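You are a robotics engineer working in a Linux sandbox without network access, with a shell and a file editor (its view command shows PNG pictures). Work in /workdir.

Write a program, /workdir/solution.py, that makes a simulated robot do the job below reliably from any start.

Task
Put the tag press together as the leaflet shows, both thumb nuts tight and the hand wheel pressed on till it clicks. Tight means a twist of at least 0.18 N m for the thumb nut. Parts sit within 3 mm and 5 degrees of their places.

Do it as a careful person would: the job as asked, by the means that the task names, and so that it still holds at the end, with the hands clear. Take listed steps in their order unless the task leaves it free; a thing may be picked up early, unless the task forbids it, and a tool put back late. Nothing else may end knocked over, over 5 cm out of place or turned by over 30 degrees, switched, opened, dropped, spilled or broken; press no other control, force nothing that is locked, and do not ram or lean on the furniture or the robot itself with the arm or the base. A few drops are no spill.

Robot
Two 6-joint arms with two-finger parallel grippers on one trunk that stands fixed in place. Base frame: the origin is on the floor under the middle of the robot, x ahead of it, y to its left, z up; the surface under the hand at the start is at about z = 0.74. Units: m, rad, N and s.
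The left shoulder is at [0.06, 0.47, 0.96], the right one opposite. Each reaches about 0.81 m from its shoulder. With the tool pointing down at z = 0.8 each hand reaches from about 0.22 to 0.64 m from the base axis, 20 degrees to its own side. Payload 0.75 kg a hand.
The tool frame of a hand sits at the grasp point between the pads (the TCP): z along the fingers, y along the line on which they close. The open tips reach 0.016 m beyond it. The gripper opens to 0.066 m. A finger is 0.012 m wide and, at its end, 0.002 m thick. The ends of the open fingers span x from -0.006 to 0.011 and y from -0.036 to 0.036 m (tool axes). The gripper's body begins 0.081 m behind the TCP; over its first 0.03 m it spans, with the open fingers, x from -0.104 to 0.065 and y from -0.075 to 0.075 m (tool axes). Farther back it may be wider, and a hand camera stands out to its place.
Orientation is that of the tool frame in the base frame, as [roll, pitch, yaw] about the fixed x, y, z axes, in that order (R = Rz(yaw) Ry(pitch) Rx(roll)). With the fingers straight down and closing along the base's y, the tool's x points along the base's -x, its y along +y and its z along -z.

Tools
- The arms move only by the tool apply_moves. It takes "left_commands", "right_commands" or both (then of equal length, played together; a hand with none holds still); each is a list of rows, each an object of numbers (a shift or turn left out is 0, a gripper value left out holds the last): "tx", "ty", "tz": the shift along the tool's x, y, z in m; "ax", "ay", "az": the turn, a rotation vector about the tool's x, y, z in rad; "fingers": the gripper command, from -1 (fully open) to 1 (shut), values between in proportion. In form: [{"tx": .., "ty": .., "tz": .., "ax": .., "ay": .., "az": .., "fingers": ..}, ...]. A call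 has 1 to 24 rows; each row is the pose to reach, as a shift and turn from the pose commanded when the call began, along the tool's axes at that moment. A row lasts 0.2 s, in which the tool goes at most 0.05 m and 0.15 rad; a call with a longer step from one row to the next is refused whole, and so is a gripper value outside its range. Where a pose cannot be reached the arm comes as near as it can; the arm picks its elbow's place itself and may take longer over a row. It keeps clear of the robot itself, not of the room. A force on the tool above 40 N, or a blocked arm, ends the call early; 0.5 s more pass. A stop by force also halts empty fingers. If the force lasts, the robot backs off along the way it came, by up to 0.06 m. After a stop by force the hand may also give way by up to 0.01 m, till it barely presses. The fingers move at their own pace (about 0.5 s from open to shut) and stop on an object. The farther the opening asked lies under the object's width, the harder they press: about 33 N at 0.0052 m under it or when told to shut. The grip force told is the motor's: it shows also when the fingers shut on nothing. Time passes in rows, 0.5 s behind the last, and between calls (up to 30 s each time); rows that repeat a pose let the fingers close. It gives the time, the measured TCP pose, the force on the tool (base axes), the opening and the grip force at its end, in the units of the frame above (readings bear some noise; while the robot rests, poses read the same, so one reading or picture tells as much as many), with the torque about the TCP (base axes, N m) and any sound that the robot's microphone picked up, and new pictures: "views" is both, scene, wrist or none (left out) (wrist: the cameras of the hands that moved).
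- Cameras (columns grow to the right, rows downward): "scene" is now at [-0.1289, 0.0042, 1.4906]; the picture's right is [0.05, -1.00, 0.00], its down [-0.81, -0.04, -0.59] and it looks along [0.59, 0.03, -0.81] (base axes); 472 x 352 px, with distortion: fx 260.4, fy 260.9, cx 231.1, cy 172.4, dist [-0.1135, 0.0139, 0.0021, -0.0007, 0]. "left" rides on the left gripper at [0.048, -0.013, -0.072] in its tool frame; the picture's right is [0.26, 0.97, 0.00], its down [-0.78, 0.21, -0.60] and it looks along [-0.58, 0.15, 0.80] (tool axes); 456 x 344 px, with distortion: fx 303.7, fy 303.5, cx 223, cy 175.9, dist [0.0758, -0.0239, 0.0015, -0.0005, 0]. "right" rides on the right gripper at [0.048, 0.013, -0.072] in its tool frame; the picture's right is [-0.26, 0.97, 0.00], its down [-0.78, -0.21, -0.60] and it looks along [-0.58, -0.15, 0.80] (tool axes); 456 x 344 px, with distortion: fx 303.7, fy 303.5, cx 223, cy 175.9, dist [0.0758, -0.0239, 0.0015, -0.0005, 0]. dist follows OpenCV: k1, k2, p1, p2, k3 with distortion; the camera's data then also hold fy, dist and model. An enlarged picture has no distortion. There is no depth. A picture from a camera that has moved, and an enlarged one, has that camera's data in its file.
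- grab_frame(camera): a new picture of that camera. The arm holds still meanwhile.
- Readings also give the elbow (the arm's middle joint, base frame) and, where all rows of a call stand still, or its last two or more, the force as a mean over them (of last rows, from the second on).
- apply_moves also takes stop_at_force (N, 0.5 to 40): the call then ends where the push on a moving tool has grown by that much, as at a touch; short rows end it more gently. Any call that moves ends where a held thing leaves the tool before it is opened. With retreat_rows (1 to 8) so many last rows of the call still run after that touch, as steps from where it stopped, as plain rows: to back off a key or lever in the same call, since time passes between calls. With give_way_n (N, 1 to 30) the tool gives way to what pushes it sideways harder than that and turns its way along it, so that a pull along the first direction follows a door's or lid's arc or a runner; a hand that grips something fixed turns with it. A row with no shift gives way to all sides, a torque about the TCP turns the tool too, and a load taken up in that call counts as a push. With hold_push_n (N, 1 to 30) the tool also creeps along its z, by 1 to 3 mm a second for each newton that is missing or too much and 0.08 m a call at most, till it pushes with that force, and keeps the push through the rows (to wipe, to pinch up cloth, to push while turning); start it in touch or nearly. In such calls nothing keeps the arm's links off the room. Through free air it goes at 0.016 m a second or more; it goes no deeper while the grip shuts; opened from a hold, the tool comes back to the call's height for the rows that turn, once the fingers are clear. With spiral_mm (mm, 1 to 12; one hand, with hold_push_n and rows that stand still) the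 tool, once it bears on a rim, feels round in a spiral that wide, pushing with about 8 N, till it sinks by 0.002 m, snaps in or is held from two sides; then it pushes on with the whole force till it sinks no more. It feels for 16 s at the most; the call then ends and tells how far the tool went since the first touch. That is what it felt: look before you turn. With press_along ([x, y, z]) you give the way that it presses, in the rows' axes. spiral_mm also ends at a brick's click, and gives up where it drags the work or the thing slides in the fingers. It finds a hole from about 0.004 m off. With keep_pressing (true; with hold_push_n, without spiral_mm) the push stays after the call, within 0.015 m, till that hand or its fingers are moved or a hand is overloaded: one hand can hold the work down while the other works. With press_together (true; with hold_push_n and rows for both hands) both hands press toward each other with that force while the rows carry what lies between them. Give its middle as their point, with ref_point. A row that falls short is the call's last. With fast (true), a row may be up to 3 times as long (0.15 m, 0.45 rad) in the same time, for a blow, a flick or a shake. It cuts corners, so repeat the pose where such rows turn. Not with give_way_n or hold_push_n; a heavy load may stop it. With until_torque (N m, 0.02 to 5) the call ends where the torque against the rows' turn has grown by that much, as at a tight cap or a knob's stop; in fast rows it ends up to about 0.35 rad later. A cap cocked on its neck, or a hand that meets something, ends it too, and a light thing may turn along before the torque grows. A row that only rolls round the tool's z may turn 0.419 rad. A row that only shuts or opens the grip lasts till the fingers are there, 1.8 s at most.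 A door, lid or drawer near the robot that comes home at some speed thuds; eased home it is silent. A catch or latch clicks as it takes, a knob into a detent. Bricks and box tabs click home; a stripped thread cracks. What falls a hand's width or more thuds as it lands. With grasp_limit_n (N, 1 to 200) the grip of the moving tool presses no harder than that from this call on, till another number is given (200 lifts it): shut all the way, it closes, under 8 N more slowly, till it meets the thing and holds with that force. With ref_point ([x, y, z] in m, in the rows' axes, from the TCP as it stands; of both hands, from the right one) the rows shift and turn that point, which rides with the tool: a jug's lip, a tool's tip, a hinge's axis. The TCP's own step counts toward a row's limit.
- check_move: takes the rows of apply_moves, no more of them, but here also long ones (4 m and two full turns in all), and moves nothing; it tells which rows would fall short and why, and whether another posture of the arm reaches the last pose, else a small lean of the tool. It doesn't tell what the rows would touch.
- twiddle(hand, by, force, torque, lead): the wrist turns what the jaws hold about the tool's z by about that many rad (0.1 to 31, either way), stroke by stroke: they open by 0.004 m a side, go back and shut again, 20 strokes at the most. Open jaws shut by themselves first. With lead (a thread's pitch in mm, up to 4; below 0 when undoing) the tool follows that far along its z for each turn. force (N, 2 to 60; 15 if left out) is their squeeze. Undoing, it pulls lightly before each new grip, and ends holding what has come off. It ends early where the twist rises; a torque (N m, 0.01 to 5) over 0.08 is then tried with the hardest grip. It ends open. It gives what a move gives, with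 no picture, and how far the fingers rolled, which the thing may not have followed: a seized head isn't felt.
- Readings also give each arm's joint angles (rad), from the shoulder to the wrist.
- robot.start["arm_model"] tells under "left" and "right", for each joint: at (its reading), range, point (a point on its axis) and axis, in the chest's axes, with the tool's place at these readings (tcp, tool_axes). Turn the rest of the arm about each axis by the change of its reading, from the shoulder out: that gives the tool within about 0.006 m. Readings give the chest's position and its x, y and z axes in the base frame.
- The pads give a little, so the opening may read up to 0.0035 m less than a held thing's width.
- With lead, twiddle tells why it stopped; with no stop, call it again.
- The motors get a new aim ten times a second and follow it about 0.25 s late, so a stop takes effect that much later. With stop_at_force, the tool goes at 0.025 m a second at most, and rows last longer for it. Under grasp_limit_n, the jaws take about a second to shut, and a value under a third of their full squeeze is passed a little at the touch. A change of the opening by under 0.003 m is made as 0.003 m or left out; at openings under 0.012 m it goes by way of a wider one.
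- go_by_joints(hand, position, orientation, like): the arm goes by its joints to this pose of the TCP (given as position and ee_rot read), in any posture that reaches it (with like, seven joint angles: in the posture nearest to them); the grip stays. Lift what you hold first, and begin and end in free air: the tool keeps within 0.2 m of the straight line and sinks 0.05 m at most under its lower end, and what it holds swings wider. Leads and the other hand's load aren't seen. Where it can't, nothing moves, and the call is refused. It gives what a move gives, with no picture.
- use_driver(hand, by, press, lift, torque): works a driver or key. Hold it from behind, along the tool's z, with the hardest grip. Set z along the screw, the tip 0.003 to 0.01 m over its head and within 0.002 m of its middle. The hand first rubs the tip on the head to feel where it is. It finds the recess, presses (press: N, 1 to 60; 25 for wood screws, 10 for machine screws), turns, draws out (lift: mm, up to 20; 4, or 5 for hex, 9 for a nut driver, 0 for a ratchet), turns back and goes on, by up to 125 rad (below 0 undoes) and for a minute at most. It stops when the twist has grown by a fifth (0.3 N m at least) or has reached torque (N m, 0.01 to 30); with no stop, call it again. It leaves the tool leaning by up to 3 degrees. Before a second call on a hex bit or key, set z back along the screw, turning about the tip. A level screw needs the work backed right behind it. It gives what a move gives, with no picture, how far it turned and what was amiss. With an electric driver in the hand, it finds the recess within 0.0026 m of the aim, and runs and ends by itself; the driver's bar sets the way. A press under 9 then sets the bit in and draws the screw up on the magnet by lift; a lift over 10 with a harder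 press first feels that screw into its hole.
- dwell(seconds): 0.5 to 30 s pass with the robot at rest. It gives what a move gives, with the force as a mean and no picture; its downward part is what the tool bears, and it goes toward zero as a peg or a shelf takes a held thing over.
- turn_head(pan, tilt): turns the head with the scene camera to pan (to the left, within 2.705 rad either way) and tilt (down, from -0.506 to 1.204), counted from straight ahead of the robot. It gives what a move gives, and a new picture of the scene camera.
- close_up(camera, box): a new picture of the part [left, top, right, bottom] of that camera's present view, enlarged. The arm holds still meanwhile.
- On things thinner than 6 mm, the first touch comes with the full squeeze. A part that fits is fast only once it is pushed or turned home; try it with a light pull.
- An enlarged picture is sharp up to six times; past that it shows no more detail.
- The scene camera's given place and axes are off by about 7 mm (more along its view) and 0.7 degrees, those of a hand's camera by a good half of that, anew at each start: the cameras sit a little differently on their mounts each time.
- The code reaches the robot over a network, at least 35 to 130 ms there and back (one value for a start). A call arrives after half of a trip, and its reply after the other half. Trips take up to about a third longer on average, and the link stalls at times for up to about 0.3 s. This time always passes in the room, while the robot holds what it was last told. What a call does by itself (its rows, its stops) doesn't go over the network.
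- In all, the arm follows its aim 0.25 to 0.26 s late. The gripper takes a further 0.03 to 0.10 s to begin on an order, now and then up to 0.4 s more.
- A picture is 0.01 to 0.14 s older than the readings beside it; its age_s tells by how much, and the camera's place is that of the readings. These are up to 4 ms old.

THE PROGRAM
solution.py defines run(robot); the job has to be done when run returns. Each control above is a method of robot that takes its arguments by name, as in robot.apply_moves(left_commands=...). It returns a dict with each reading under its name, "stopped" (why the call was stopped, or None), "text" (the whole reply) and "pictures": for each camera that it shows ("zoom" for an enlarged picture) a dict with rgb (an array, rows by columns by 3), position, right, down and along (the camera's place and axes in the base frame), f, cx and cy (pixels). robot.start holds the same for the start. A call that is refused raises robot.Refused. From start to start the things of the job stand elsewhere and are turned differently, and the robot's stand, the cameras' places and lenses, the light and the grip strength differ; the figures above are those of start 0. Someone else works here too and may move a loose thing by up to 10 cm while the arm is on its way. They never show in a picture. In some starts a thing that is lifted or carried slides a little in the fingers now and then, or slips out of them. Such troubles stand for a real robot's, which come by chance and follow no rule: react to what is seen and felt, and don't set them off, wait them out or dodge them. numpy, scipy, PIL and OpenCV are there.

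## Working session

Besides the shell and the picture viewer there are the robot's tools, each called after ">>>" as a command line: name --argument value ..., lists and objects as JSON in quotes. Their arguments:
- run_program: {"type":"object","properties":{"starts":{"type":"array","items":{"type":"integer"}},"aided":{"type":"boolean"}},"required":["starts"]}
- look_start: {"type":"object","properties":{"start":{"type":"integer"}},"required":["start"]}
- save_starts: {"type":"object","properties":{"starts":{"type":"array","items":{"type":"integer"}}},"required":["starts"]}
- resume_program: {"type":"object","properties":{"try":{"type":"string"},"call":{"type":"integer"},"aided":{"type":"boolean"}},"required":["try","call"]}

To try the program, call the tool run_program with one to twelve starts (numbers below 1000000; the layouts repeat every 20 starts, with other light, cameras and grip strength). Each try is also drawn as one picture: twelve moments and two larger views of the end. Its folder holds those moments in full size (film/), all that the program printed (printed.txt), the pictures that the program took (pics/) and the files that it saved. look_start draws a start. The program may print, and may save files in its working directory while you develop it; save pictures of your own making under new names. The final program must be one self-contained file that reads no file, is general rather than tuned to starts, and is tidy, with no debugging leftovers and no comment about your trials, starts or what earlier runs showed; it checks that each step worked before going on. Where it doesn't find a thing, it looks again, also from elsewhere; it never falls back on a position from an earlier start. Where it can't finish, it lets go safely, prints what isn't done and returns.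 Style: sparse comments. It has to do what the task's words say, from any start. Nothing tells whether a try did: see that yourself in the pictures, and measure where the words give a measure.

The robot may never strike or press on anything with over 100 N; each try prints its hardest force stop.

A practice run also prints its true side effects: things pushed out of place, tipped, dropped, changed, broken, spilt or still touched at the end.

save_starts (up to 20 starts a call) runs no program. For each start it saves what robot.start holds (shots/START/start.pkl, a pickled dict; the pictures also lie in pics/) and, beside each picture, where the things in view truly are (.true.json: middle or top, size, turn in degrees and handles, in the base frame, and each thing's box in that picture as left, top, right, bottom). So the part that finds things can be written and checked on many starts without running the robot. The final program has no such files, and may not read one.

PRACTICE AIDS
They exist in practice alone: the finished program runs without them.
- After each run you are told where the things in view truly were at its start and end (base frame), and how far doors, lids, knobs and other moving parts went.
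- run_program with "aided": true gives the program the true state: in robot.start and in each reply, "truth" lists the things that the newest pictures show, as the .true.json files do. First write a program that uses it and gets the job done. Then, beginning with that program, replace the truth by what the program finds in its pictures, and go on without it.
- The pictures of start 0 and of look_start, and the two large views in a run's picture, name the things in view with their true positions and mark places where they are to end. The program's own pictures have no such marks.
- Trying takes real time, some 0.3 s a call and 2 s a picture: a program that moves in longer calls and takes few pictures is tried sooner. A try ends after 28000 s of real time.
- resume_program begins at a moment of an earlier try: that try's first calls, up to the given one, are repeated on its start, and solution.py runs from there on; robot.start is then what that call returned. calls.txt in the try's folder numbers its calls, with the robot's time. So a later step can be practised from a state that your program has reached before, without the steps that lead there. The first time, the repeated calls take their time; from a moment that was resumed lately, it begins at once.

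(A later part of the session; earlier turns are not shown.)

```bash
cd /workdir && wc -l src/*.py && cat build.sh && cat resume.sh
```

```text
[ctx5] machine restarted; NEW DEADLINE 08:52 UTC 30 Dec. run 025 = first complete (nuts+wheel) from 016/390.
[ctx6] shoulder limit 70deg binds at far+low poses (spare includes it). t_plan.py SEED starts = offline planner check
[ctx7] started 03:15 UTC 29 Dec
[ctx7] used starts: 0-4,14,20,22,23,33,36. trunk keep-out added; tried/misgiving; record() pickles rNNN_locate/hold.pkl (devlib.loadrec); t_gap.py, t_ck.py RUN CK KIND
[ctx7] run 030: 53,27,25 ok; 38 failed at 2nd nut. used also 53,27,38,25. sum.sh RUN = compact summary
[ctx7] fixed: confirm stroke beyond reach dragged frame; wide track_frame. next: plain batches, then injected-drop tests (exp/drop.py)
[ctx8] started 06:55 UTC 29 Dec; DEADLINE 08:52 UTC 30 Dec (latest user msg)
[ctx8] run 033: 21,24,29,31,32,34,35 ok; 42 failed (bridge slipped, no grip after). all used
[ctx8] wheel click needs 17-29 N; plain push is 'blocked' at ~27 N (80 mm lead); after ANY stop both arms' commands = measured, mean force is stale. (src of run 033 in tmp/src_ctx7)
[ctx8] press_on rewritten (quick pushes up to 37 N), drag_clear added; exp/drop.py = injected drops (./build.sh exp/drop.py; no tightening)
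   208 src/a_geom.py
    60 src/a_hooks.py
    95 src/b_view.py
   104 src/c_fit.py
   121 src/d_shapes.py
   106 src/d_zkinds.py
    61 src/e_kin.py
   254 src/f_arm.py
   183 src/g_scene.py
   243 src/h_bench.py
   212 src/i_plan.py
   181 src/j_steps.py
   295 src/k_job.py
  2123 total
#!/bin/bash
# build.sh            -> dev build from the start
# build.sh extra.py.. -> dev build + extra files (may redefine run / SAVED)
# build.sh final      -> stripped build
cd /workdir
if [ "$1" = final ]; then cat src/[a-y]_*.py | grep -v '#dev$' > solution.py; else cat src/[a-y]_*.py "$@" > solution.py; fi
python3 -m py_compile solution.py
#!/bin/bash
# resume.sh RUN N [extra.py]
cd /workdir; d=$(ls -d runs/$1* | head -1)
python3 -c "
import base64,zlib;print('SAVED = zlib.decompress(base64.b64decode(%r))  #dev'%base64.b64encode(zlib.compress(open('$d/ckpt_$2.pkl','rb').read())))" > tmp/saved.py
./build.sh tmp/saved.py $3; echo $d
```

```bash
cd /workdir && cat src/f_arm.py
```

```text
# ---------------------------------------------------------------- the arms

class Trouble(Exception):
    """A step went wrong in a way that another try may mend."""


class Slipped(Trouble):
    """A held part has left the fingers."""


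class Arm:
    """One arm. Poses are true ones in the frame's axes; joint angles are those of the readings."""
    # joint offsets, base, camera mount, sag of shoulder, elbow and wrist
    UNCERTAIN = np.r_[np.array([1, 1, 1, 2, 2, 3]) * DEG, 10, 10, 10, np.array([0.4, 0.4, 0.8]) * DEG,
                      5, 5, 5, np.full(3, 0.5 * DEG), np.full(4, 0.5 * DEG)]
    # how far the joints hang below their command, and how far friction holds them back either way
    SAG = np.array([0, 0.5, 0.3, 0, 0, 0]) * DEG
    PLAY = np.array([[-0.24, -0.8, -0.4, -0.04, -0.12, -0.28], [0.24, 0.42, 0.28, 0.04, 0.12, 0.28]]) * DEG
    STIFFNESS = np.array([72, 140, 133, 36, 36, 18])
    TRUNK, TRUNK_RADIUS = np.array([-35, 0, -230]), 184

    def __init__(self, robot, name):
        start = robot.start
        self.robot, self.name = robot, name
        self.side = 1 if name == 'left' else -1
        chest = pose(1000 * np.array(start['chest position']), np.array(start['chest axes']).T)
        self.chain = Chain(start['arm_model'][name], chest)
        self.read(start)
        self.aim, self.play_range, self.fingers = self.q, self.PLAY.copy(), -1.0
        self.lens = View(start['pictures'][name])
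        self.told_mount = inv(self.reading) @ self.lens.told
        self.mount, self.origin, self.nudge = self.told_mount, np.eye(4), np.eye(4)
        self.errors, self.sightings = np.zeros(len(self.UNCERTAIN)), []
        self.other = self.held = self.grip = self.in_hand = None
        self._hands, self.busy, self.heard = {}, False, ''
        self.home = self.chain.inverse(pose((270, 420 * self.side, 1000), DOWN))[0]

    def read(self, reply):
        get = lambda key: np.array(reply[f'{self.name}_{key}'], float)
        self.reading = pose(1000 * get('position'), Rotation.from_euler('xyz', get('ee_rot')).as_matrix())
        q, joints = self.chain.inverse(self.reading)[0], get('joint angles')[Chain.JOINTS]
        self.q = q if np.abs(q - joints).max() < 0.02 else joints
        self.width, self.moment, self.reply = 1000 * float(get('width')), get('moment'), reply
        steady = f'{self.name}_mean force' in reply and not reply['stopped']
        self.force = get('mean force' if steady else 'ft_force')

    # calibration

    def bent(self, q, errors):
        _, points, axes = self.chain.frames(q)
        lever = np.cross(points[5] - points, -EZ)
        sag = (lever * axes).sum(1)[1:5] / [500, 300, 100, 100]
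        return errors[:6] + np.r_[0, errors[18:] * sag, 0]

    def base(self, errors):
        return pose(self.chain.shoulder) @ screw(errors[6:12]) @ pose(-self.chain.shoulder)

    def model(self, q, errors):
        """The camera's pose in the robot's base frame."""
        return self.base(errors) @ self.chain.forward(q + self.bent(q, errors)) @ self.told_mount @ screw(errors[12:18])

    def camera(self, q=None):
        return self.origin @ self.nudge @ self.model(self.q if q is None else q, self.errors)

    def tool(self, q=None):
        return self.camera(q) @ inv(self.mount)

    def rough_joints(self, T):
        """Joint angles for one tool pose or many, sag left out, and the reach left over."""
        e = self.errors
        q, spare = self.chain.inverse(inv(self.origin @ self.nudge @ self.base(e)) @ T @ self.mount
                                      @ inv(self.told_mount @ screw(e[12:18])))
        q = q - e[:6]
        return q, np.minimum(spare, 2.5 * (self.chain.limits[1, 1] - q[..., 1]) / DEG)

    def joints(self, T):
        q = self.rough_joints(T)[0]
        return q + self.errors[:6] - self.bent(q + self.errors[:6] - self.bent(q, self.errors), self.errors)

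    def strain(self, T, give=0):
        """How awkward it is to hold the tool so, or up to give mm nearer: 0 is easy, infinite is out of reach."""
        q, spare = self.rough_joints(T)
        spare = spare + give
        room = np.minimum(q - self.chain.limits[:, 0], self.chain.limits[:, 1] - q)[..., [0, 3, 4, 5]].min(-1) / DEG
        bend, roll = q[..., 4] / DEG, np.abs(q[..., 3]) / DEG
        margins = np.array([(spare - 4) / 30, (room - 6) / 20, (bend - 12) / 25, (self.trunk_gap(T) + give) / 30])
        return np.where((margins > 0).all(0) & (roll < 125), 3 * (np.maximum(1 - margins, 0) ** 2).sum(0), np.inf)

    def trunk_gap(self, T):
        """How far the hand stays from the space round the robot's own trunk."""
        rows = (inv(self.origin @ pose(self.chain.shoulder + self.TRUNK)) @ T)[..., [0, 2], :]
        beyond = np.maximum(rows[..., :3] @ self.hand(FULL_OPENING)[1].points.T + rows[..., 3:], 0)
        return np.linalg.norm(beyond, axis=-2).min(-1) - self.TRUNK_RADIUS

    def within_reach(self, T):
        """The pose, drawn toward the shoulder if it lies too far out."""
        for _ in range(12):
            spare = self.rough_joints(T)[1]
            if spare > 3:
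                break
            inward = apply(self.origin, self.chain.shoulder) - apply(T, self.chain.wrist)
            T = pose(unit(inward * [1, 1, 0]) * (4 - spare) / 2) @ T
        return T

    def calibrate(self, camera, info):
        """Takes in the camera's measured pose; info is in the camera's axes."""
        camera, floor = inv(self.origin) @ camera, np.linalg.inv(spread(0.25, 0.12))
        weight = np.linalg.cholesky(np.linalg.inv(np.linalg.inv(info + spread(30, 10)) + floor)).T
        self.sightings = [s for s in self.sightings if np.abs(s[0] - self.q).max() > 3 * DEG][-15:]
        self.sightings.append((self.q, inv(camera), weight))

        def misfit(x):
            return np.concatenate([w @ twist(back @ self.model(q, x * self.UNCERTAIN))
                                   for q, back, w in self.sightings] + [x])

        x = self.errors / self.UNCERTAIN
        for _ in range(2 if len(self.sightings) < 4 else 1):
            r = misfit(x)
            J = np.array([misfit(x + d) - r for d in 1e-3 * np.eye(len(x))]).T / 1e-3
            x = x - np.linalg.lstsq(J, r, rcond=None)[0]
        self.errors = x * self.UNCERTAIN
        model = self.model(self.q, self.errors)
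        rest = np.linalg.solve(info + spread(0.4, 0.15), info @ twist(inv(model) @ camera))
        self.nudge = model @ screw(rest) @ inv(model)

    def hand(self, width=None):
        """The fingers' shape, the palm's shape, and points on both."""
        width = round(self.width if width is None else width)
        if width not in self._hands:
            fingers, palm = finger_solids(width), palm_solids(self.told_mount[:3, 3])
            self._hands[width] = (Shape(fingers), Shape(palm), surface_points(fingers, 4), surface_points(palm, 10))
        return self._hands[width]

    def bulk(self):
        """Points on the hand and on what it holds, in the tool's axes."""
        held = [apply(self.in_hand, self.held.kind.points)] if self.held else []
        return np.vstack([self.hand()[2][::3], self.hand()[3]] + held)

    # moving

    def tension(self):
        """How far the motors' aims lead the joints, going by the force that they report."""
        _, points, axes = self.chain.frames(self.q)
        torque = np.r_[np.cross(axes[:3], points[4] - points[:3]) @ self.force / 1000, axes[3:] @ self.moment]
        return -torque / self.STIFFNESS * [1, 1, 1, 0.3, 1, 1]

    def rebase(self, reply):
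        """Reckons the aim anew, after the robot has changed it."""
        self.read(reply)
        self.aim = self.q + self.tension()

    def play(self, aims, free=False, **options):
        """Sends joint aims, one row each, and lets the arm settle. Returns why the call was stopped, if it was."""
        aims, start = list(aims) + [aims[-1]] * 2, self.aim
        for end in range((len(aims) - 1) % 24 + 1, len(aims) + 1, 24):
            back, rows = inv(self.chain.forward(self.aim - self.SAG)), []
            for aim in aims[max(end - 24, 0):end]:
                x = twist(back @ self.chain.forward(aim - self.SAG)) * [0.001, 0.001, 0.001, 1, 1, 1]
                rows.append(dict(zip(('tx', 'ty', 'tz', 'ax', 'ay', 'az', 'fingers'), map(float, [*x, self.fingers]))))
            self.read(self.robot.apply_moves(**{f'{self.name}_commands': rows}, **options))
            self.heard += ''.join(line for line in self.reply['text'].splitlines() if line.startswith('heard'))
            if said(self): note('  said', self.name, said(self))  #dev
            self.aim = aims[end - 1]
            if self.reply['stopped']:
                self.rebase(self.reply)
                self.other.rebase(self.reply)
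                return self.reply['stopped']
        trust = min(0.4 + 2 * np.abs(self.aim - start)[:5].max(), 1) * np.repeat([1, free], 3)
        self.aim = self.aim + trust * (self.q + self.tension() - self.aim)
        return None

    def rows_along(self, aims, pace):
        """Fills in aims on the way, at most pace mm a row. A pace over 50 makes fast rows."""
        rows, last, most = [], self.aim, np.array([46, 0.142]) * (3 if pace > 50 else 1)
        for aim in aims:
            x = twist(inv(self.chain.forward(last)) @ self.chain.forward(aim))
            n = int(max(np.linalg.norm(x[:3]) / pace, np.abs(aim - last).max() / (0.03 + pace / 300))) + 1
            while True:
                part = [last + (aim - last) * k / n for k in range(n + 1)]
                T = [self.chain.forward(q - self.SAG) for q in part]
                steps = np.array([twist(inv(a) @ b) for a, b in zip(T, T[1:])]).reshape(n, 2, 3)
                if (np.linalg.norm(steps, axis=2) < most).all():
                    break
                n += 1
            rows += part[1:]
            last = aim
        return rows

    def wind_up(self, force, point):
        """How far the aims must lead the joints for a point in the hand to push with this force."""
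        T, points, axes = self.chain.frames(self.q)
        return np.cross(axes, apply(T, point) - points) @ (force @ self.origin[:3, :3]) / 1000 / self.STIFFNESS

    def aims_for(self, path, force=None):
        """Aims for a path of joint angles, each joint led by what its friction and the force take."""
        lead, last, aims = np.clip(self.aim - self.q, *self.play_range), self.q, []
        load = 0 if force is None else self.wind_up(force, self.in_hand[:3, 3] if self.held else PAD)
        for q in path:
            moves = np.abs(q - last) > 0.08 * DEG
            lead, last = np.where(moves, np.where(q < last, *self.play_range), lead), np.where(moves, q, last)
            aims.append(q + lead + load)
        return aims

    def line(self, A, B, step=12.0):
        """Joint angles along the straight way from tool pose A to B."""
        x = twist(inv(A) @ B)
        n = int(max(np.linalg.norm(x[:3]) / step, np.linalg.norm(x[3:]) / 0.08)) + 1
        return [self.joints(self.within_reach(A @ screw(x * (k + 1) / n))) for k in range(n)]

    def run(self, path, pace, force=None):
        """Follows a path of joint angles. Without a force it lies in free air, and teaches the joints' friction."""
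        last = path[-1] - ([self.q] + path)[-2]
        stopped = self.play(self.rows_along(self.aims_for(path, force), pace), force is None, fast=pace > 50)
        if self.has_lost_hold():
            raise Slipped(f'the {self.held.kind.name} slipped out of the fingers')
        if stopped:
            raise Trouble(f'the {self.name} arm was stopped: {stopped}')
        if force is None:
            felt = np.clip(self.tension(), 2 * self.PLAY[0], 2 * self.PLAY[1])
            self.play_range += 0.2 * (np.outer(SIDES, last) > 0.5 * DEG) * (felt - self.play_range)

    def has_lost_hold(self):
        return self.held is not None and self.width < self.grip.width - 8

    def push(self, force):
        """Pushes on what the hand touches with this force, and eases off what it feels sideways."""
        missing, way = force + self.origin[:3, :3] @ self.force, unit(force)
        missing = 0.4 * missing + 0.6 * (missing @ way) * way
        return self.play(self.rows_along([self.aim + self.wind_up(missing, PAD)], 46))

    def move(self, T, pace=13.0, force=None):
        self.run(self.line(self.tool(), T), pace, force)

    def wipe(self, T, force):
        """Goes to a pose while bearing down with this force."""
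        rows = [self.aim] * 4 + self.rows_along([self.aim + q - self.q for q in self.line(self.tool(), T)], 6)
        self.play(rows, hold_push_n=force, press_along=(-T[2, :3]).tolist())
        self.rebase(self.reply)

    def ease(self):
        """Stops pushing."""
        self.play(self.rows_along([self.q + self.play_range.mean(0)], 10))

    def set_opening(self, width):
        self.fingers = float(np.clip(1 - 2 * width / FULL_OPENING, -1, 1))

    def open_to(self, width):
        self.set_opening(width)
        self.play([self.aim])

    def look(self):
        return View(self.robot.grab_frame(camera=self.name)['pictures'][self.name])
```

```bash
cd /workdir && cat src/k_job.py
```

```text
# ---------------------------------------------------------------- the steps of the job

class Assembly(Handling):
    def line_up(self, arm, goal):
        """Brings the held part before its seat, by what the cameras show."""
        kind = arm.held.kind
        self.sight_near(arm, carried(arm, goal, -kind.way * (kind.rims[0] + 20)))
        self.travel(arm, carried(arm, goal, -kind.way * (kind.rims[0] + 20)))
        arm.move(carried(arm, goal, -kind.way * (kind.rims[0] + 12)), 4)
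        self.watch(arm)

    def withdraw(self, arm, goal):
        kind = arm.held.kind
        out = kind.rims[0] + 14 + astray(arm, goal) @ kind.way
        if out > 0 and np.linalg.norm(np.cross(astray(arm, goal), kind.way)) < 15:
            arm.move(pose(-kind.way * out) @ arm.tool(), 5, 0 * EZ)

    def insert(self, arm, goal):
        """Brings the held part to its seat; where it is held up, it is drawn back and aimed anew."""
        kind = arm.held.kind
        way, across, home = kind.way, align(-EZ, kind.way)[:, :2], 7 if kind is WHEEL else 1.7
        self.tried.append((arm, carried(arm, goal, 0 * way)))
        self.line_up(arm, goal)
        misses, nearest, shift = [], np.inf, 0 * way
        for tries in range(1, 31):
            stuck = self.feed(arm, goal, way, kind.rims, shift)
            if -astray(arm, goal) @ way < home or tries % 3 == 1:
                if self.watch(arm) > 2:
                    misses, stuck = [], []
                    T = carried(arm, goal, 0 * way)
                    if min(self.hand_gaps(arm, T, arm.width)) < -1 or not np.isfinite(arm.strain(T, 3)):
                        raise Trouble(f'the {kind.name} has slid in the fingers')
            short, sideways = -astray(arm, goal) @ way, astray(arm, goal) @ across
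            note('  home' if short < home else '  held up', tries, short, sideways, 'aimed', shift @ across)  #dev
            if short < home:
                if (np.abs(sideways) < CENTRED.get(kind, np.inf) * (1 + tries / 12)).all():
                    return
                stuck = []
            if short < nearest - 3:
                misses, nearest = [], short
            misses += stuck
            shift = across @ likely_opening([astray(arm, goal, q) @ across for q in misses], (kind is not BED, 1))
            if tries % 10:
                arm.move(carried(arm, goal, shift - way * (short + 10)), 4, 0 * way)
            else:
                self.withdraw(arm, goal)
                self.track_frame()
                self.line_up(arm, goal)
        raise Trouble(f'the {kind.name} does not go in')

    def inspect(self, arm, part):
        """Looks whether a part that was let go lies in its seat, or short of it."""
        kind, view = part.kind, arm.look()
        self.sight(arm, view)
        shot = self.shot(arm, view, self.things(part))
        shots = [shot, (self.close_up_of(part.T[:3, 3]), self.camera, shot[2] + [(arm.hand()[1], arm.tool(), 5)])]
        play = (0.5 + 3 * EX * (kind is BED)) * (1 - np.abs(kind.way))
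        home = refine(shots, kind.shape, part.T, spread(play + 0.1, 0.8))
        short = max((refine(shots, kind.shape, pose(-kind.way * d) @ part.T, spread(play + 1, 2))
                     for d in np.arange(4, kind.rims[0] + 5, 4)), key=lambda fit: fit.score)
        fit = short if 0.85 * short.score > home.score and (part.T - short.T)[:3, 3] @ kind.way > 4.2 else home
        for view, cam, others in shots: snap('inspect', view, cam, [(kind.shape, fit.T, others)], f'{home.score:.2f} {short.score:.2f} {fit.count} {dg(offset(fit.T, part.T)).round(1)}')  #dev
        if fit.score < 0.25:
            raise Trouble(f'the {kind.name} is not to be seen in its seat')
        part.T = fit.T
        self.take_as_seated(part)
        if part.seat is None: note('NOT SEATED')  #dev

    def fit_part(self, kind):
        """Takes one part to its seat, or to a spot from which it can be taken there."""
        move = self.fetch(kind)
        if not move:
            return
        arm, part = move.arm, move.part
        goal = self.best_turn(arm, move.to.T, move.to.role)
        if goal is None:
            raise Trouble(f'the {kind.name} sits badly in the fingers')
        if move.to.role != 'seat':
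            self.put_down(arm, goal)
            return
        try:
            self.insert(arm, goal)
            if kind is WHEEL:
                arm.busy = True
                self.press_on(arm, part)
        except Slipped:
            if np.linalg.norm(np.cross(astray(arm, goal), kind.way)) > 6:
                raise
        except Trouble:
            self.withdraw(arm, goal)
            raise
        self.let_go(arm, goal)
        arm.move(pose(-kind.way * 12) @ arm.tool(), 4)
        arm.move(pose(-kind.way * max(kind.rims[0], 20)) @ goal @ inv(arm.in_hand), 8)
        if part.fast:
            self.take_as_seated(part)
        else:
            self.inspect(arm, part)

    def grip_nut(self, arm, nut, grip):
        """Shuts the fingers squarely on a nut that lies between them."""
        for _ in range(3):
            shot = self.shot(arm, arm.look(), [(self.press, WORLD)])
            fit = search(shot, NUT.shape, [nut.T], 24, spread((4, 4, 0.4), (0.1, 0.1, 5)), keep=3)[0]
            off = twist(inv(fit.T @ grip) @ arm.tool())
            snap('nut', shot[0], shot[1], [(NUT.shape, fit.T, shot[2])], f'{fit.score:.2f} {fit.count} {dg(offset(fit.T, nut.T)).round(1)} {dg(off).round(1)}')  #dev
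            if fit.score < 0.3:
                raise Trouble('the thumb nut is not between the fingers')
            nut.T = pose(fit.T[:3, 3], rot(EZ * yaw_of(fit.T)))
            if (np.abs(off) < (3, 2.4, 3, 0.15, 0.15, 0.15)).all() and abs(arm.tool()[2, :3] @ off[:3]) < 2.2:
                break
            arm.move(raised(nut.T @ grip, 8), 7)
            arm.move(nut.T @ grip, 5)
        arm.open_to(0)
        if abs(arm.width - 27) > 3.5:
            raise Trouble('the fingers missed the thumb nut')

    @staticmethod
    def stroke(arm, nut, angle):
        """Turns the gripped nut clockwise by up to this angle. Returns how far, and whether it stood up to the twist."""
        axis, start, left = pose(nut.T[:3, 3]), arm.tool(), max(nut.T[2, 3] - NUT_HOME, 0)
        moved = lambda a: raised(axis @ turn(EZ, -a) @ inv(axis), -min(a * PITCH / (2 * np.pi), left))
        step, pace = (7.5 * DEG, 50) if left > 2.5 else (5 * DEG, 30)
        angles = np.linspace(0, angle, round(angle / step) + 1)[1:]
        path = [arm.joints(arm.within_reach(moved(a) @ start)) for a in angles]
        rows, limit = arm.rows_along(arm.aims_for(path, -2 * EZ), pace), TWIST
        for some in np.array_split(rows, (len(rows) + 21) // 22):
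            if stopped := arm.play(some, until_torque=limit):
                arm.ease()
                break
            limit = float(np.clip(TWIST + 0.17 - arm.moment[2], 0.12, TWIST))
        angle = angles[np.abs(np.array(path) - arm.q).sum(1).argmin()]
        done = moved(angle)
        note('stroke', nut.T[2, 3], yaw_of(inv(done)) / DEG % 360, tw(inv(done @ start) @ arm.tool()), arm.force, arm.moment, arm.width, arm.robot.t)  #dev
        nut.T = done @ nut.T
        if arm.width < 23 or np.linalg.norm((done @ start - arm.tool())[:3, 3]) > 8:
            raise Trouble('the hand has left the thumb nut')
        return angle, bool(stopped) and 'torque' in stopped

    def tighten(self, nut):
        """Turns a nut down stroke by stroke, till it has twice stood up to the twist."""
        arm, grip, first, sweep = best_sweep(self, nut.T[:3, 3])
        if not arm.sightings:
            self.calibrate(arm)
        note('SWEEP', arm.name, sweep / DEG, tw(first @ grip))  #dev
        at_start = lambda T: NUT.nearest(pose(T[:3, 3], rot(EZ * yaw_of(T))), first @ turn(EZ, -11 * DEG))
        self.tried.append((arm, first @ grip))
        arm.set_opening(NUT_OPENING)
        for T in (viewing(first @ grip, nut.T), backed(first @ grip, 25)):
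            self.travel(arm, T)
            self.locate(arm, nut, known=True)
        if np.linalg.norm((nut.T - NUT.seats[nut.seat])[:2, 3]) > 7:
            nut.seat = None
            raise Trouble('the thumb nut has come off its stud')
        nut.T, stands = at_start(nut.T), 0
        arm.move(nut.T @ grip, 6)
        for _ in range(int(20 * np.pi / sweep) + 2):
            self.grip_nut(arm, nut, grip)
            turned = wrap(yaw_of(first) - yaw_of(nut.T))
            while stands < 2 and sweep - turned > 20 * DEG:
                angle, stood = self.stroke(arm, nut, sweep - turned)
                turned, stands = turned + angle, (1 + stands * (angle < 25 * DEG)) * stood
            arm.open_to(NUT_OPENING)
            if stands > 1:
                break
            nut.T = at_start(nut.T)
            back = turned - wrap(yaw_of(first) - yaw_of(nut.T))
            marks = np.r_[back / DEG - 8:20:-20, 12, 5, 0]
            arm.run([arm.joints(arm.within_reach(nut.T @ turn(EZ, -a * DEG) @ grip)) for a in marks], 100)
        arm.move(backed(arm.tool(), 30))
        self.locate(arm, nut, known=True)
        note('NUT', stands > 1, tw(nut.T))  #dev
        if stands < 2 or nut.T[2, 3] > NUT_HOME + 2.5:
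            raise Trouble('the thumb nut is not tight')
        nut.fast = True

    def brace(self, arm):
        """Sets the fingertips against the posts, opposite the wheel, so that the frame can't slide."""
        options = []
        for pitch in np.arange(15, 56, 5) * DEG:
            for way in SIDES:
                tips = (0, 50 + 5 * np.sin(pitch), REST + 22)
                T = backed(Grip(tips, way * EX, rot(EX * pitch) @ -EY, 0).T, 8)
                if min(self.hand_gaps(arm, backed(T, 7), 44)) > 2:
                    options.append((max(arm.strain(T), arm.strain(backed(T, 45))) + abs(pitch - 0.6), len(options), T))
        if not options or not np.isfinite(min(options)[0]):
            raise Trouble('the frame cannot be held')
        T = min(options)[2]
        if not arm.sightings:
            self.calibrate(arm)
        arm.set_opening(44)
        self.travel(arm, backed(T, 45))
        self.sight(arm, arm.look(), wide=True)
        arm.move(backed(T, 10), 7)
        arm.move(T, 4, -8 * EY)
        note('brace', tw(T), tw(inv(T) @ arm.tool()), arm.force)  #dev

    def press_on(self, arm, wheel):
        """Pushes the wheel harder and harder, till it clicks. A stop lets both hands off, so they push anew."""
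        other = arm.other
        self.brace(other)
        start, stopped, arm.heard, other.heard = arm.tool(), None, '', ''
        for force in (8, 12, 16, 19, 22, 25, 28, 31, 34, 37):
            if stopped:
                other.push(-13 * EY)
                arm.push(17 * EY)
            stopped = arm.push(force * EY)
            note('  press', dg(offset(arm.tool(), start)), arm.force, arm.reply[f'{other.name}_ft_force'], force)  #dev
            wheel.fast = any(sound in arm.heard + other.heard for sound in ('snap', 'click'))
            if wheel.fast or (arm.tool() - start)[1, 3] > 16:
                break
        arm.ease()
        other.play([other.aim])
        other.ease()
        if not wheel.fast:
            raise Trouble('the hand wheel did not click')

    def clear(self):
        """Empties both hands and takes them out of the way."""
        for arm in self.arms:
            arm.busy = False
        for arm in sorted(self.arms, key=lambda a: a.held is None):
            arm.play([arm.aim])
            if arm.has_lost_hold():
                arm.held = None
            elif arm.held:
                self.set_aside(arm)
            elif self.origin is not None and apply(arm.tool(), PAD)[2] < 150:
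                arm.open_to(arm.width + 8)
                arm.move(backed(arm.tool(), 15), 7)
            self.park(arm)

    def take_stock(self):
        self.clear()
        if self.origin is None:
            self.set_origin(self.find_frame())
        else:
            self.track_frame()
        self.survey()

    def next_step(self):
        """The first thing in the leaflet's order that is still to do, as words and as an action."""
        for kind in KINDS:
            seated = [p for p in self.seated() if p.kind is kind]
            for part in seated:
                if kind is NUT and not part.fast:
                    return 'a thumb nut is not tight', lambda: self.tighten(part)
                if kind is WHEEL and not part.fast:
                    part.seat = None
                    return self.next_step()
            if len(seated) < len(kind.seats):
                return f'a {kind.name} is not in its place', lambda: self.fit_part(kind)
        return None

    def assemble(self):
        """Returns what could not be done, or None."""
        in_order, tries, progress = False, 0, -1
        while step := self.next_step():
            state = sum(1 + p.fast for p in self.seated())
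            tries += 1
            if state > progress:
                tries, progress, self.tried = 0, state, []
            if tries > 12:
                return step[0]
            try:
                if not in_order:
                    self.take_stock()
                    in_order = True
                checkpoint(self); note('=====', step[0])  #dev
                step[1]()
            except Exception as trouble:
                note('TROUBLE', trouble, '' if isinstance(trouble, Trouble) else traceback.format_exc())  #dev
                print(f'Trying again: {trouble}')
                in_order = False
        return None

    def work(self):
        undone = self.assemble()
        checkpoint(self)  #dev
        for _ in range(3):
            try:
                self.clear()
                break
            except Exception as trouble:
                note('TROUBLE', trouble, '' if isinstance(trouble, Trouble) else traceback.format_exc())  #dev
                print(f'The hands are not yet clear: {trouble}')
        print(f'Not finished: {undone}, and the steps after it are not done.' if undone else 'The press is assembled.')


def run(robot):
    robot = Counting(robot)  #dev
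    if SAVED: return restore(robot, SAVED).work()  #dev
    Assembly(robot).work()
```

```bash
cd /workdir && cat src/j_steps.py; cat exp/w13.py; cat exp/drop.py
```

```text
# ---------------------------------------------------------------- taking parts up and putting them down

def carried(arm, goal, shift):
    """The tool pose that has the held part at its goal, but for a shift."""
    return pose(shift) @ goal @ inv(arm.in_hand)


def astray(arm, goal, q=None):
    """Where the held part is, counted from its goal."""
    return (arm.tool(q) @ arm.in_hand - goal)[:3, 3]


def likely_opening(misses, scale):
    """The sideways shift most likely to go in, after the part was held up at these."""
    steps = np.arange(-5, 5.1, 0.25)
    grid = np.stack(np.meshgrid(steps, steps), -1) * scale
    odds = sum(w * np.exp(-(grid ** 2).sum(-1) / (2 * s * s)) for w, s in ((1, 0.9), (0.06, 2.3)))
    for miss in misses:
        odds *= 1 - 0.7 * np.exp(-(((grid - miss * scale) ** 2).sum(-1) / 1.2) ** 2)
    return grid.reshape(-1, 2)[cv2.GaussianBlur(odds, (0, 0), 3).argmax()]


class Handling(Bench):
    def fetch(self, kind):
        """Picks up a loose part of this kind. Returns the move that it was taken for, if it was taken."""
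        if not self.spare(kind):
            self.look_round(kind)
        planners = [Planner(self, p) for p in self.spare(kind)]
        options = [(move.cost, k, move) for k, move in enumerate(p.plan() for p in planners) if move]
        if not planners:
            raise Trouble(f'no {kind.name} is in sight')
        if not options:
            return self.drag_clear(planners[0].part)
        _, k, move = min(options)
        for looks in range(4):
            arm, part = move.arm, move.part
            note('PLAN', kind.name, arm.name, move.cost, move.hops, move.to.role, tw(move.to.T)[:3], 'grip', tw(move.grip.T), 'tool', tw(move.tool))  #dev
            if not arm.sightings:
                self.calibrate(arm)
            arm.set_opening(FULL_OPENING)
            self.travel(arm, viewing(move.tool, part.T))
            self.track_frame()
            self.locate(arm, part)
            if kind is not WHEEL and self.take_as_seated(part):
                return None
            move = planners[k].plan(stay=arm)
            if not move:
                return self.drag_clear(part)
            change = np.abs(arm.joints(viewing(move.tool, part.T)) - arm.q).max()
            if move.arm is arm and (change < 20 * DEG or looks):
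                self.grasp(move)
                return move
        raise Trouble(f'no grip was found for the {kind.name}')

    def drag_clear(self, part):
        """Draws a part that can't be gripped where it lies into the open, under the shut fingertips."""
        for look in (True, False):
            arm, tool, shift = best_drag(self, part)
            note('DRAG', arm.name, tw(tool), shift)  #dev
            if not arm.sightings:
                self.calibrate(arm)
            if look:
                arm.set_opening(FULL_OPENING)
                self.travel(arm, viewing(tool, part.T))
                self.locate(arm, part)
                if self.take_as_seated(part):
                    return
        self.tried.append((arm, tool))
        arm.open_to(0)
        self.travel(arm, raised(tool, 15))
        arm.move(tool, 4, -4 * EZ)
        arm.wipe(pose(shift) @ tool, 4)
        note('  dragged', dg(offset(arm.tool(), tool)), arm.force)  #dev
        arm.move(raised(arm.tool(), 25), 7, 0 * EZ)
        raise Trouble(f'the {part.kind.name} had to be drawn clear first')

    def grasp(self, move):
        arm, part, grip = move.arm, move.part, move.grip
        on_part, wide = inv(part.T) @ move.tool, opening(grip.width, part.T)
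        self.tried.append((arm, move.tool))
        self.travel(arm, backed(move.tool, 28))
        self.locate(arm, part, known=True)
        tool = part.T @ on_part
        if np.linalg.norm(tool[:3, 3] - move.tool[:3, 3]) > 6:
            raise Trouble(f'the {part.kind.name} has moved')
        arm.open_to(wide)
        for backs in ((18, 9, 0), (9, 0), (9, 0)):
            for back in backs:
                arm.move(raised(backed(tool, back), 0.7), 5)
            miss = twist(inv(tool) @ arm.tool())
            note('  approach', dg(miss), arm.force)  #dev
            if (np.abs(miss[:3] + 0.7 * EZ) < (2.2, 3, 1.7)).all():
                break
        if np.linalg.norm(miss[:3]) > 7:
            raise Trouble(f'the {arm.name} hand did not get to the {part.kind.name}')
        arm.open_to(0)
        note('GRASP', part.kind.name, 'miss', dg(miss), 'after', tw(inv(tool) @ arm.tool()), 'width', arm.width, grip.width, arm.reply[f'{arm.name}_grip_force'])  #dev
        if not -5.5 < arm.width - grip.width < 2.5:
            arm.open_to(wide)
            arm.move(backed(tool, 40))
            raise Trouble(f'the fingers missed the {part.kind.name}')
        self.parts.remove(part)
        arm.held, arm.grip = part, grip
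        arm.in_hand = inv(on_part @ screw(twist(inv(tool) @ arm.tool()) * [1, 0, 1, 0, 1, 0]))
        out = -part.kind.way if np.linalg.norm((part.T - part.kind.seats[0])[:3, 3]) < 20 else EZ
        arm.move(pose(22 * out) @ tool, 7)
        self.check_hold(arm, arm.look())

    def watch(self, arm):
        """Measures anew how the held part and the frame lie before the hand."""
        view = arm.look()
        moved = self.check_hold(arm, view)
        self.sight(arm, view)
        return moved

    def best_turn(self, arm, T, role):
        """The pose, turned to suit the way that the held part sits in the fingers, or None if no turn does."""
        twins = arm.held.kind.twins
        stop = Stop(self, arm.held, T, role, (twins @ inv(arm.in_hand))[None], [arm], slack=2.0)
        cost = stop.cost[0, 0]
        while np.isfinite(cost.min()) and not stop.check(0, 0, cost.argmin(), arm.grip.width):
            pass
        return T @ twins[cost.argmin()] if np.isfinite(cost.min()) else None

    def let_go(self, arm, T):
        part = arm.held
        arm.ease()
        arm.held, part.T = None, T
        self.parts.append(part)
        arm.open_to(opening(arm.grip.width, T))

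    def feed(self, arm, goal, way, rims, shift=0):
        """Takes the held part along its way, past one rim after the other. Returns the joints where it was held up."""
        for rim in rims + [0]:
            # a brass block has to lean its foot outward to pass the end of the steel roller
            out = np.sign(goal[1, 3]) if arm.held.kind is BLOCK and rims and rim < 15 else 0
            aim = nudged(goal, np.r_[0.6 * out * EY, 1.5 * DEG * out * EX])
            for mark in (rim + 4.5, max(rim - 4.5, -2.5)):
                while (short := -astray(arm, goal) @ way) > max(mark + 2.7, 0.2):
                    step, stuck = mark if short < mark + 16 else short - 12, []
                    for force in (None, 3 * way + 4 * out * EY):
                        arm.move(carried(arm, aim, shift - way * step), 4, force)
                        note('    feed', step, force is not None, dg(offset(arm.tool() @ arm.in_hand, goal)), arm.force)  #dev
                        if -astray(arm, goal) @ way < step + 2.7 + (step > mark):
                            break
                        stuck.append(arm.q)
                    else:
                        return stuck
        return [arm.q]

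    def put_down(self, arm, T):
        self.travel(arm, carried(arm, T, 20 * EZ))
        self.watch(arm)
        self.feed(arm, T, -EZ, [])
        self.let_go(arm, T)
        arm.move(backed(arm.tool(), 30), 7)

    def set_aside(self, arm):
        """Puts the held part down on the nearest free spot that suits it."""
        part, now = arm.held, arm.tool() @ arm.in_hand
        self.check_hold(arm, arm.look())
        for lie in part.kind.lies:
            for T in sorted(free_spots(self, part, [lie]), key=lambda T: np.linalg.norm((T - now)[:3, 3])):
                if (T := self.best_turn(arm, T, 'spot')) is not None:
                    return self.put_down(arm, T)
        spot = pose((-122, 60 * arm.side, 0), now[:3, :3])
        self.put_down(arm, raised(spot, -apply(spot @ inv(arm.in_hand), arm.bulk())[:, 2].min()))

    def take_as_seated(self, part):
        """Marks the part as seated if it lies in a seat."""
        kind, taken = part.kind, [p.seat for p in self.seated() if p.kind is part.kind]
        for k, seat in enumerate(kind.seats):
            seat = kind.nearest(seat, part.T)
            shift, angle = np.split(offset(part.T, seat), 2)
            angle -= (angle @ seat[:3, :3] @ kind.axis) * (seat[:3, :3] @ kind.axis)
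            if k not in taken and np.linalg.norm(shift) < 2.4 and np.linalg.norm(angle) < 4 * DEG:
                part.seat, part.T = k, pose(shift * EX * (kind is BED)) @ seat
                self.update_press()
        return part.seat is not None
def _log(tag, arm, other, start):
    r = arm.reply
    note(tag, dg(offset(arm.tool(), start)), 'F', arm.force, 'mean', r.get(f'{arm.name}_mean force'), 'j0', (arm.aim - arm.q)[0] / DEG, 'other', r.get(f'{other.name}_mean force'))
def press_on(self, arm, wheel):
    other = arm.other
    self.brace(other)
    start = arm.tool()
    for f in (8, 12, 16, 19):
        s = arm.push(f * EY); _log(f'push {f}', arm, other, start)
    for f, n in ((24, 1), (28, 1), (32, 1), (32, 3), (38, 1), (38, 3)):
        if arm.reply['stopped']: other.push(-14 * EY); arm.push(18 * EY); _log('pre', arm, other, start)
        missing = (f + arm.force[1]) * EY
        rows = arm.rows_along([arm.aim + arm.wind_up(missing, PAD)], 120)
        note('rows', len(rows))
        s = arm.play(rows + rows[-1:] * (n - 1), fast=True); _log(f'push {f}', arm, other, start)
    arm.ease(); _log('ease', arm, other, start)
    wheel.fast = True
    other.play([other.aim]); other.ease()
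Assembly.press_on = press_on
_rng = np.random.default_rng(int(time.time() * 1000) % 2 ** 32)
_todo = [KINDS[i] for i in _rng.choice(8, 4, replace=False)]
_play, _left = Arm.play, {}
def play(self, aims, free=False, **options):
    part = self.held
    if part and part.kind in _todo and len(aims) > 1:
        if _left.get('part') is not part: _left.update(part=part, n=int(_rng.integers(3, 32)))
        if _left['n'] < len(aims):
            _todo.remove(part.kind)
            _play(self, aims[:_left['n'] + 1], free, **options)
            note('TROUBLE INJECT', part.kind.name, 'at', tw(self.tool() @ self.in_hand)[:3].round())
            self.set_opening(self.grip.width + 10); _play(self, [self.aim] * 3)
            self.set_opening(0); _play(self, [self.aim] * 2)
            return 'the held thing left the tool'
        _left['n'] -= len(aims)
    return _play(self, aims, free, **options)
Arm.play = play
def tighten(self, nut): nut.fast = True
Assembly.tighten = tighten
```

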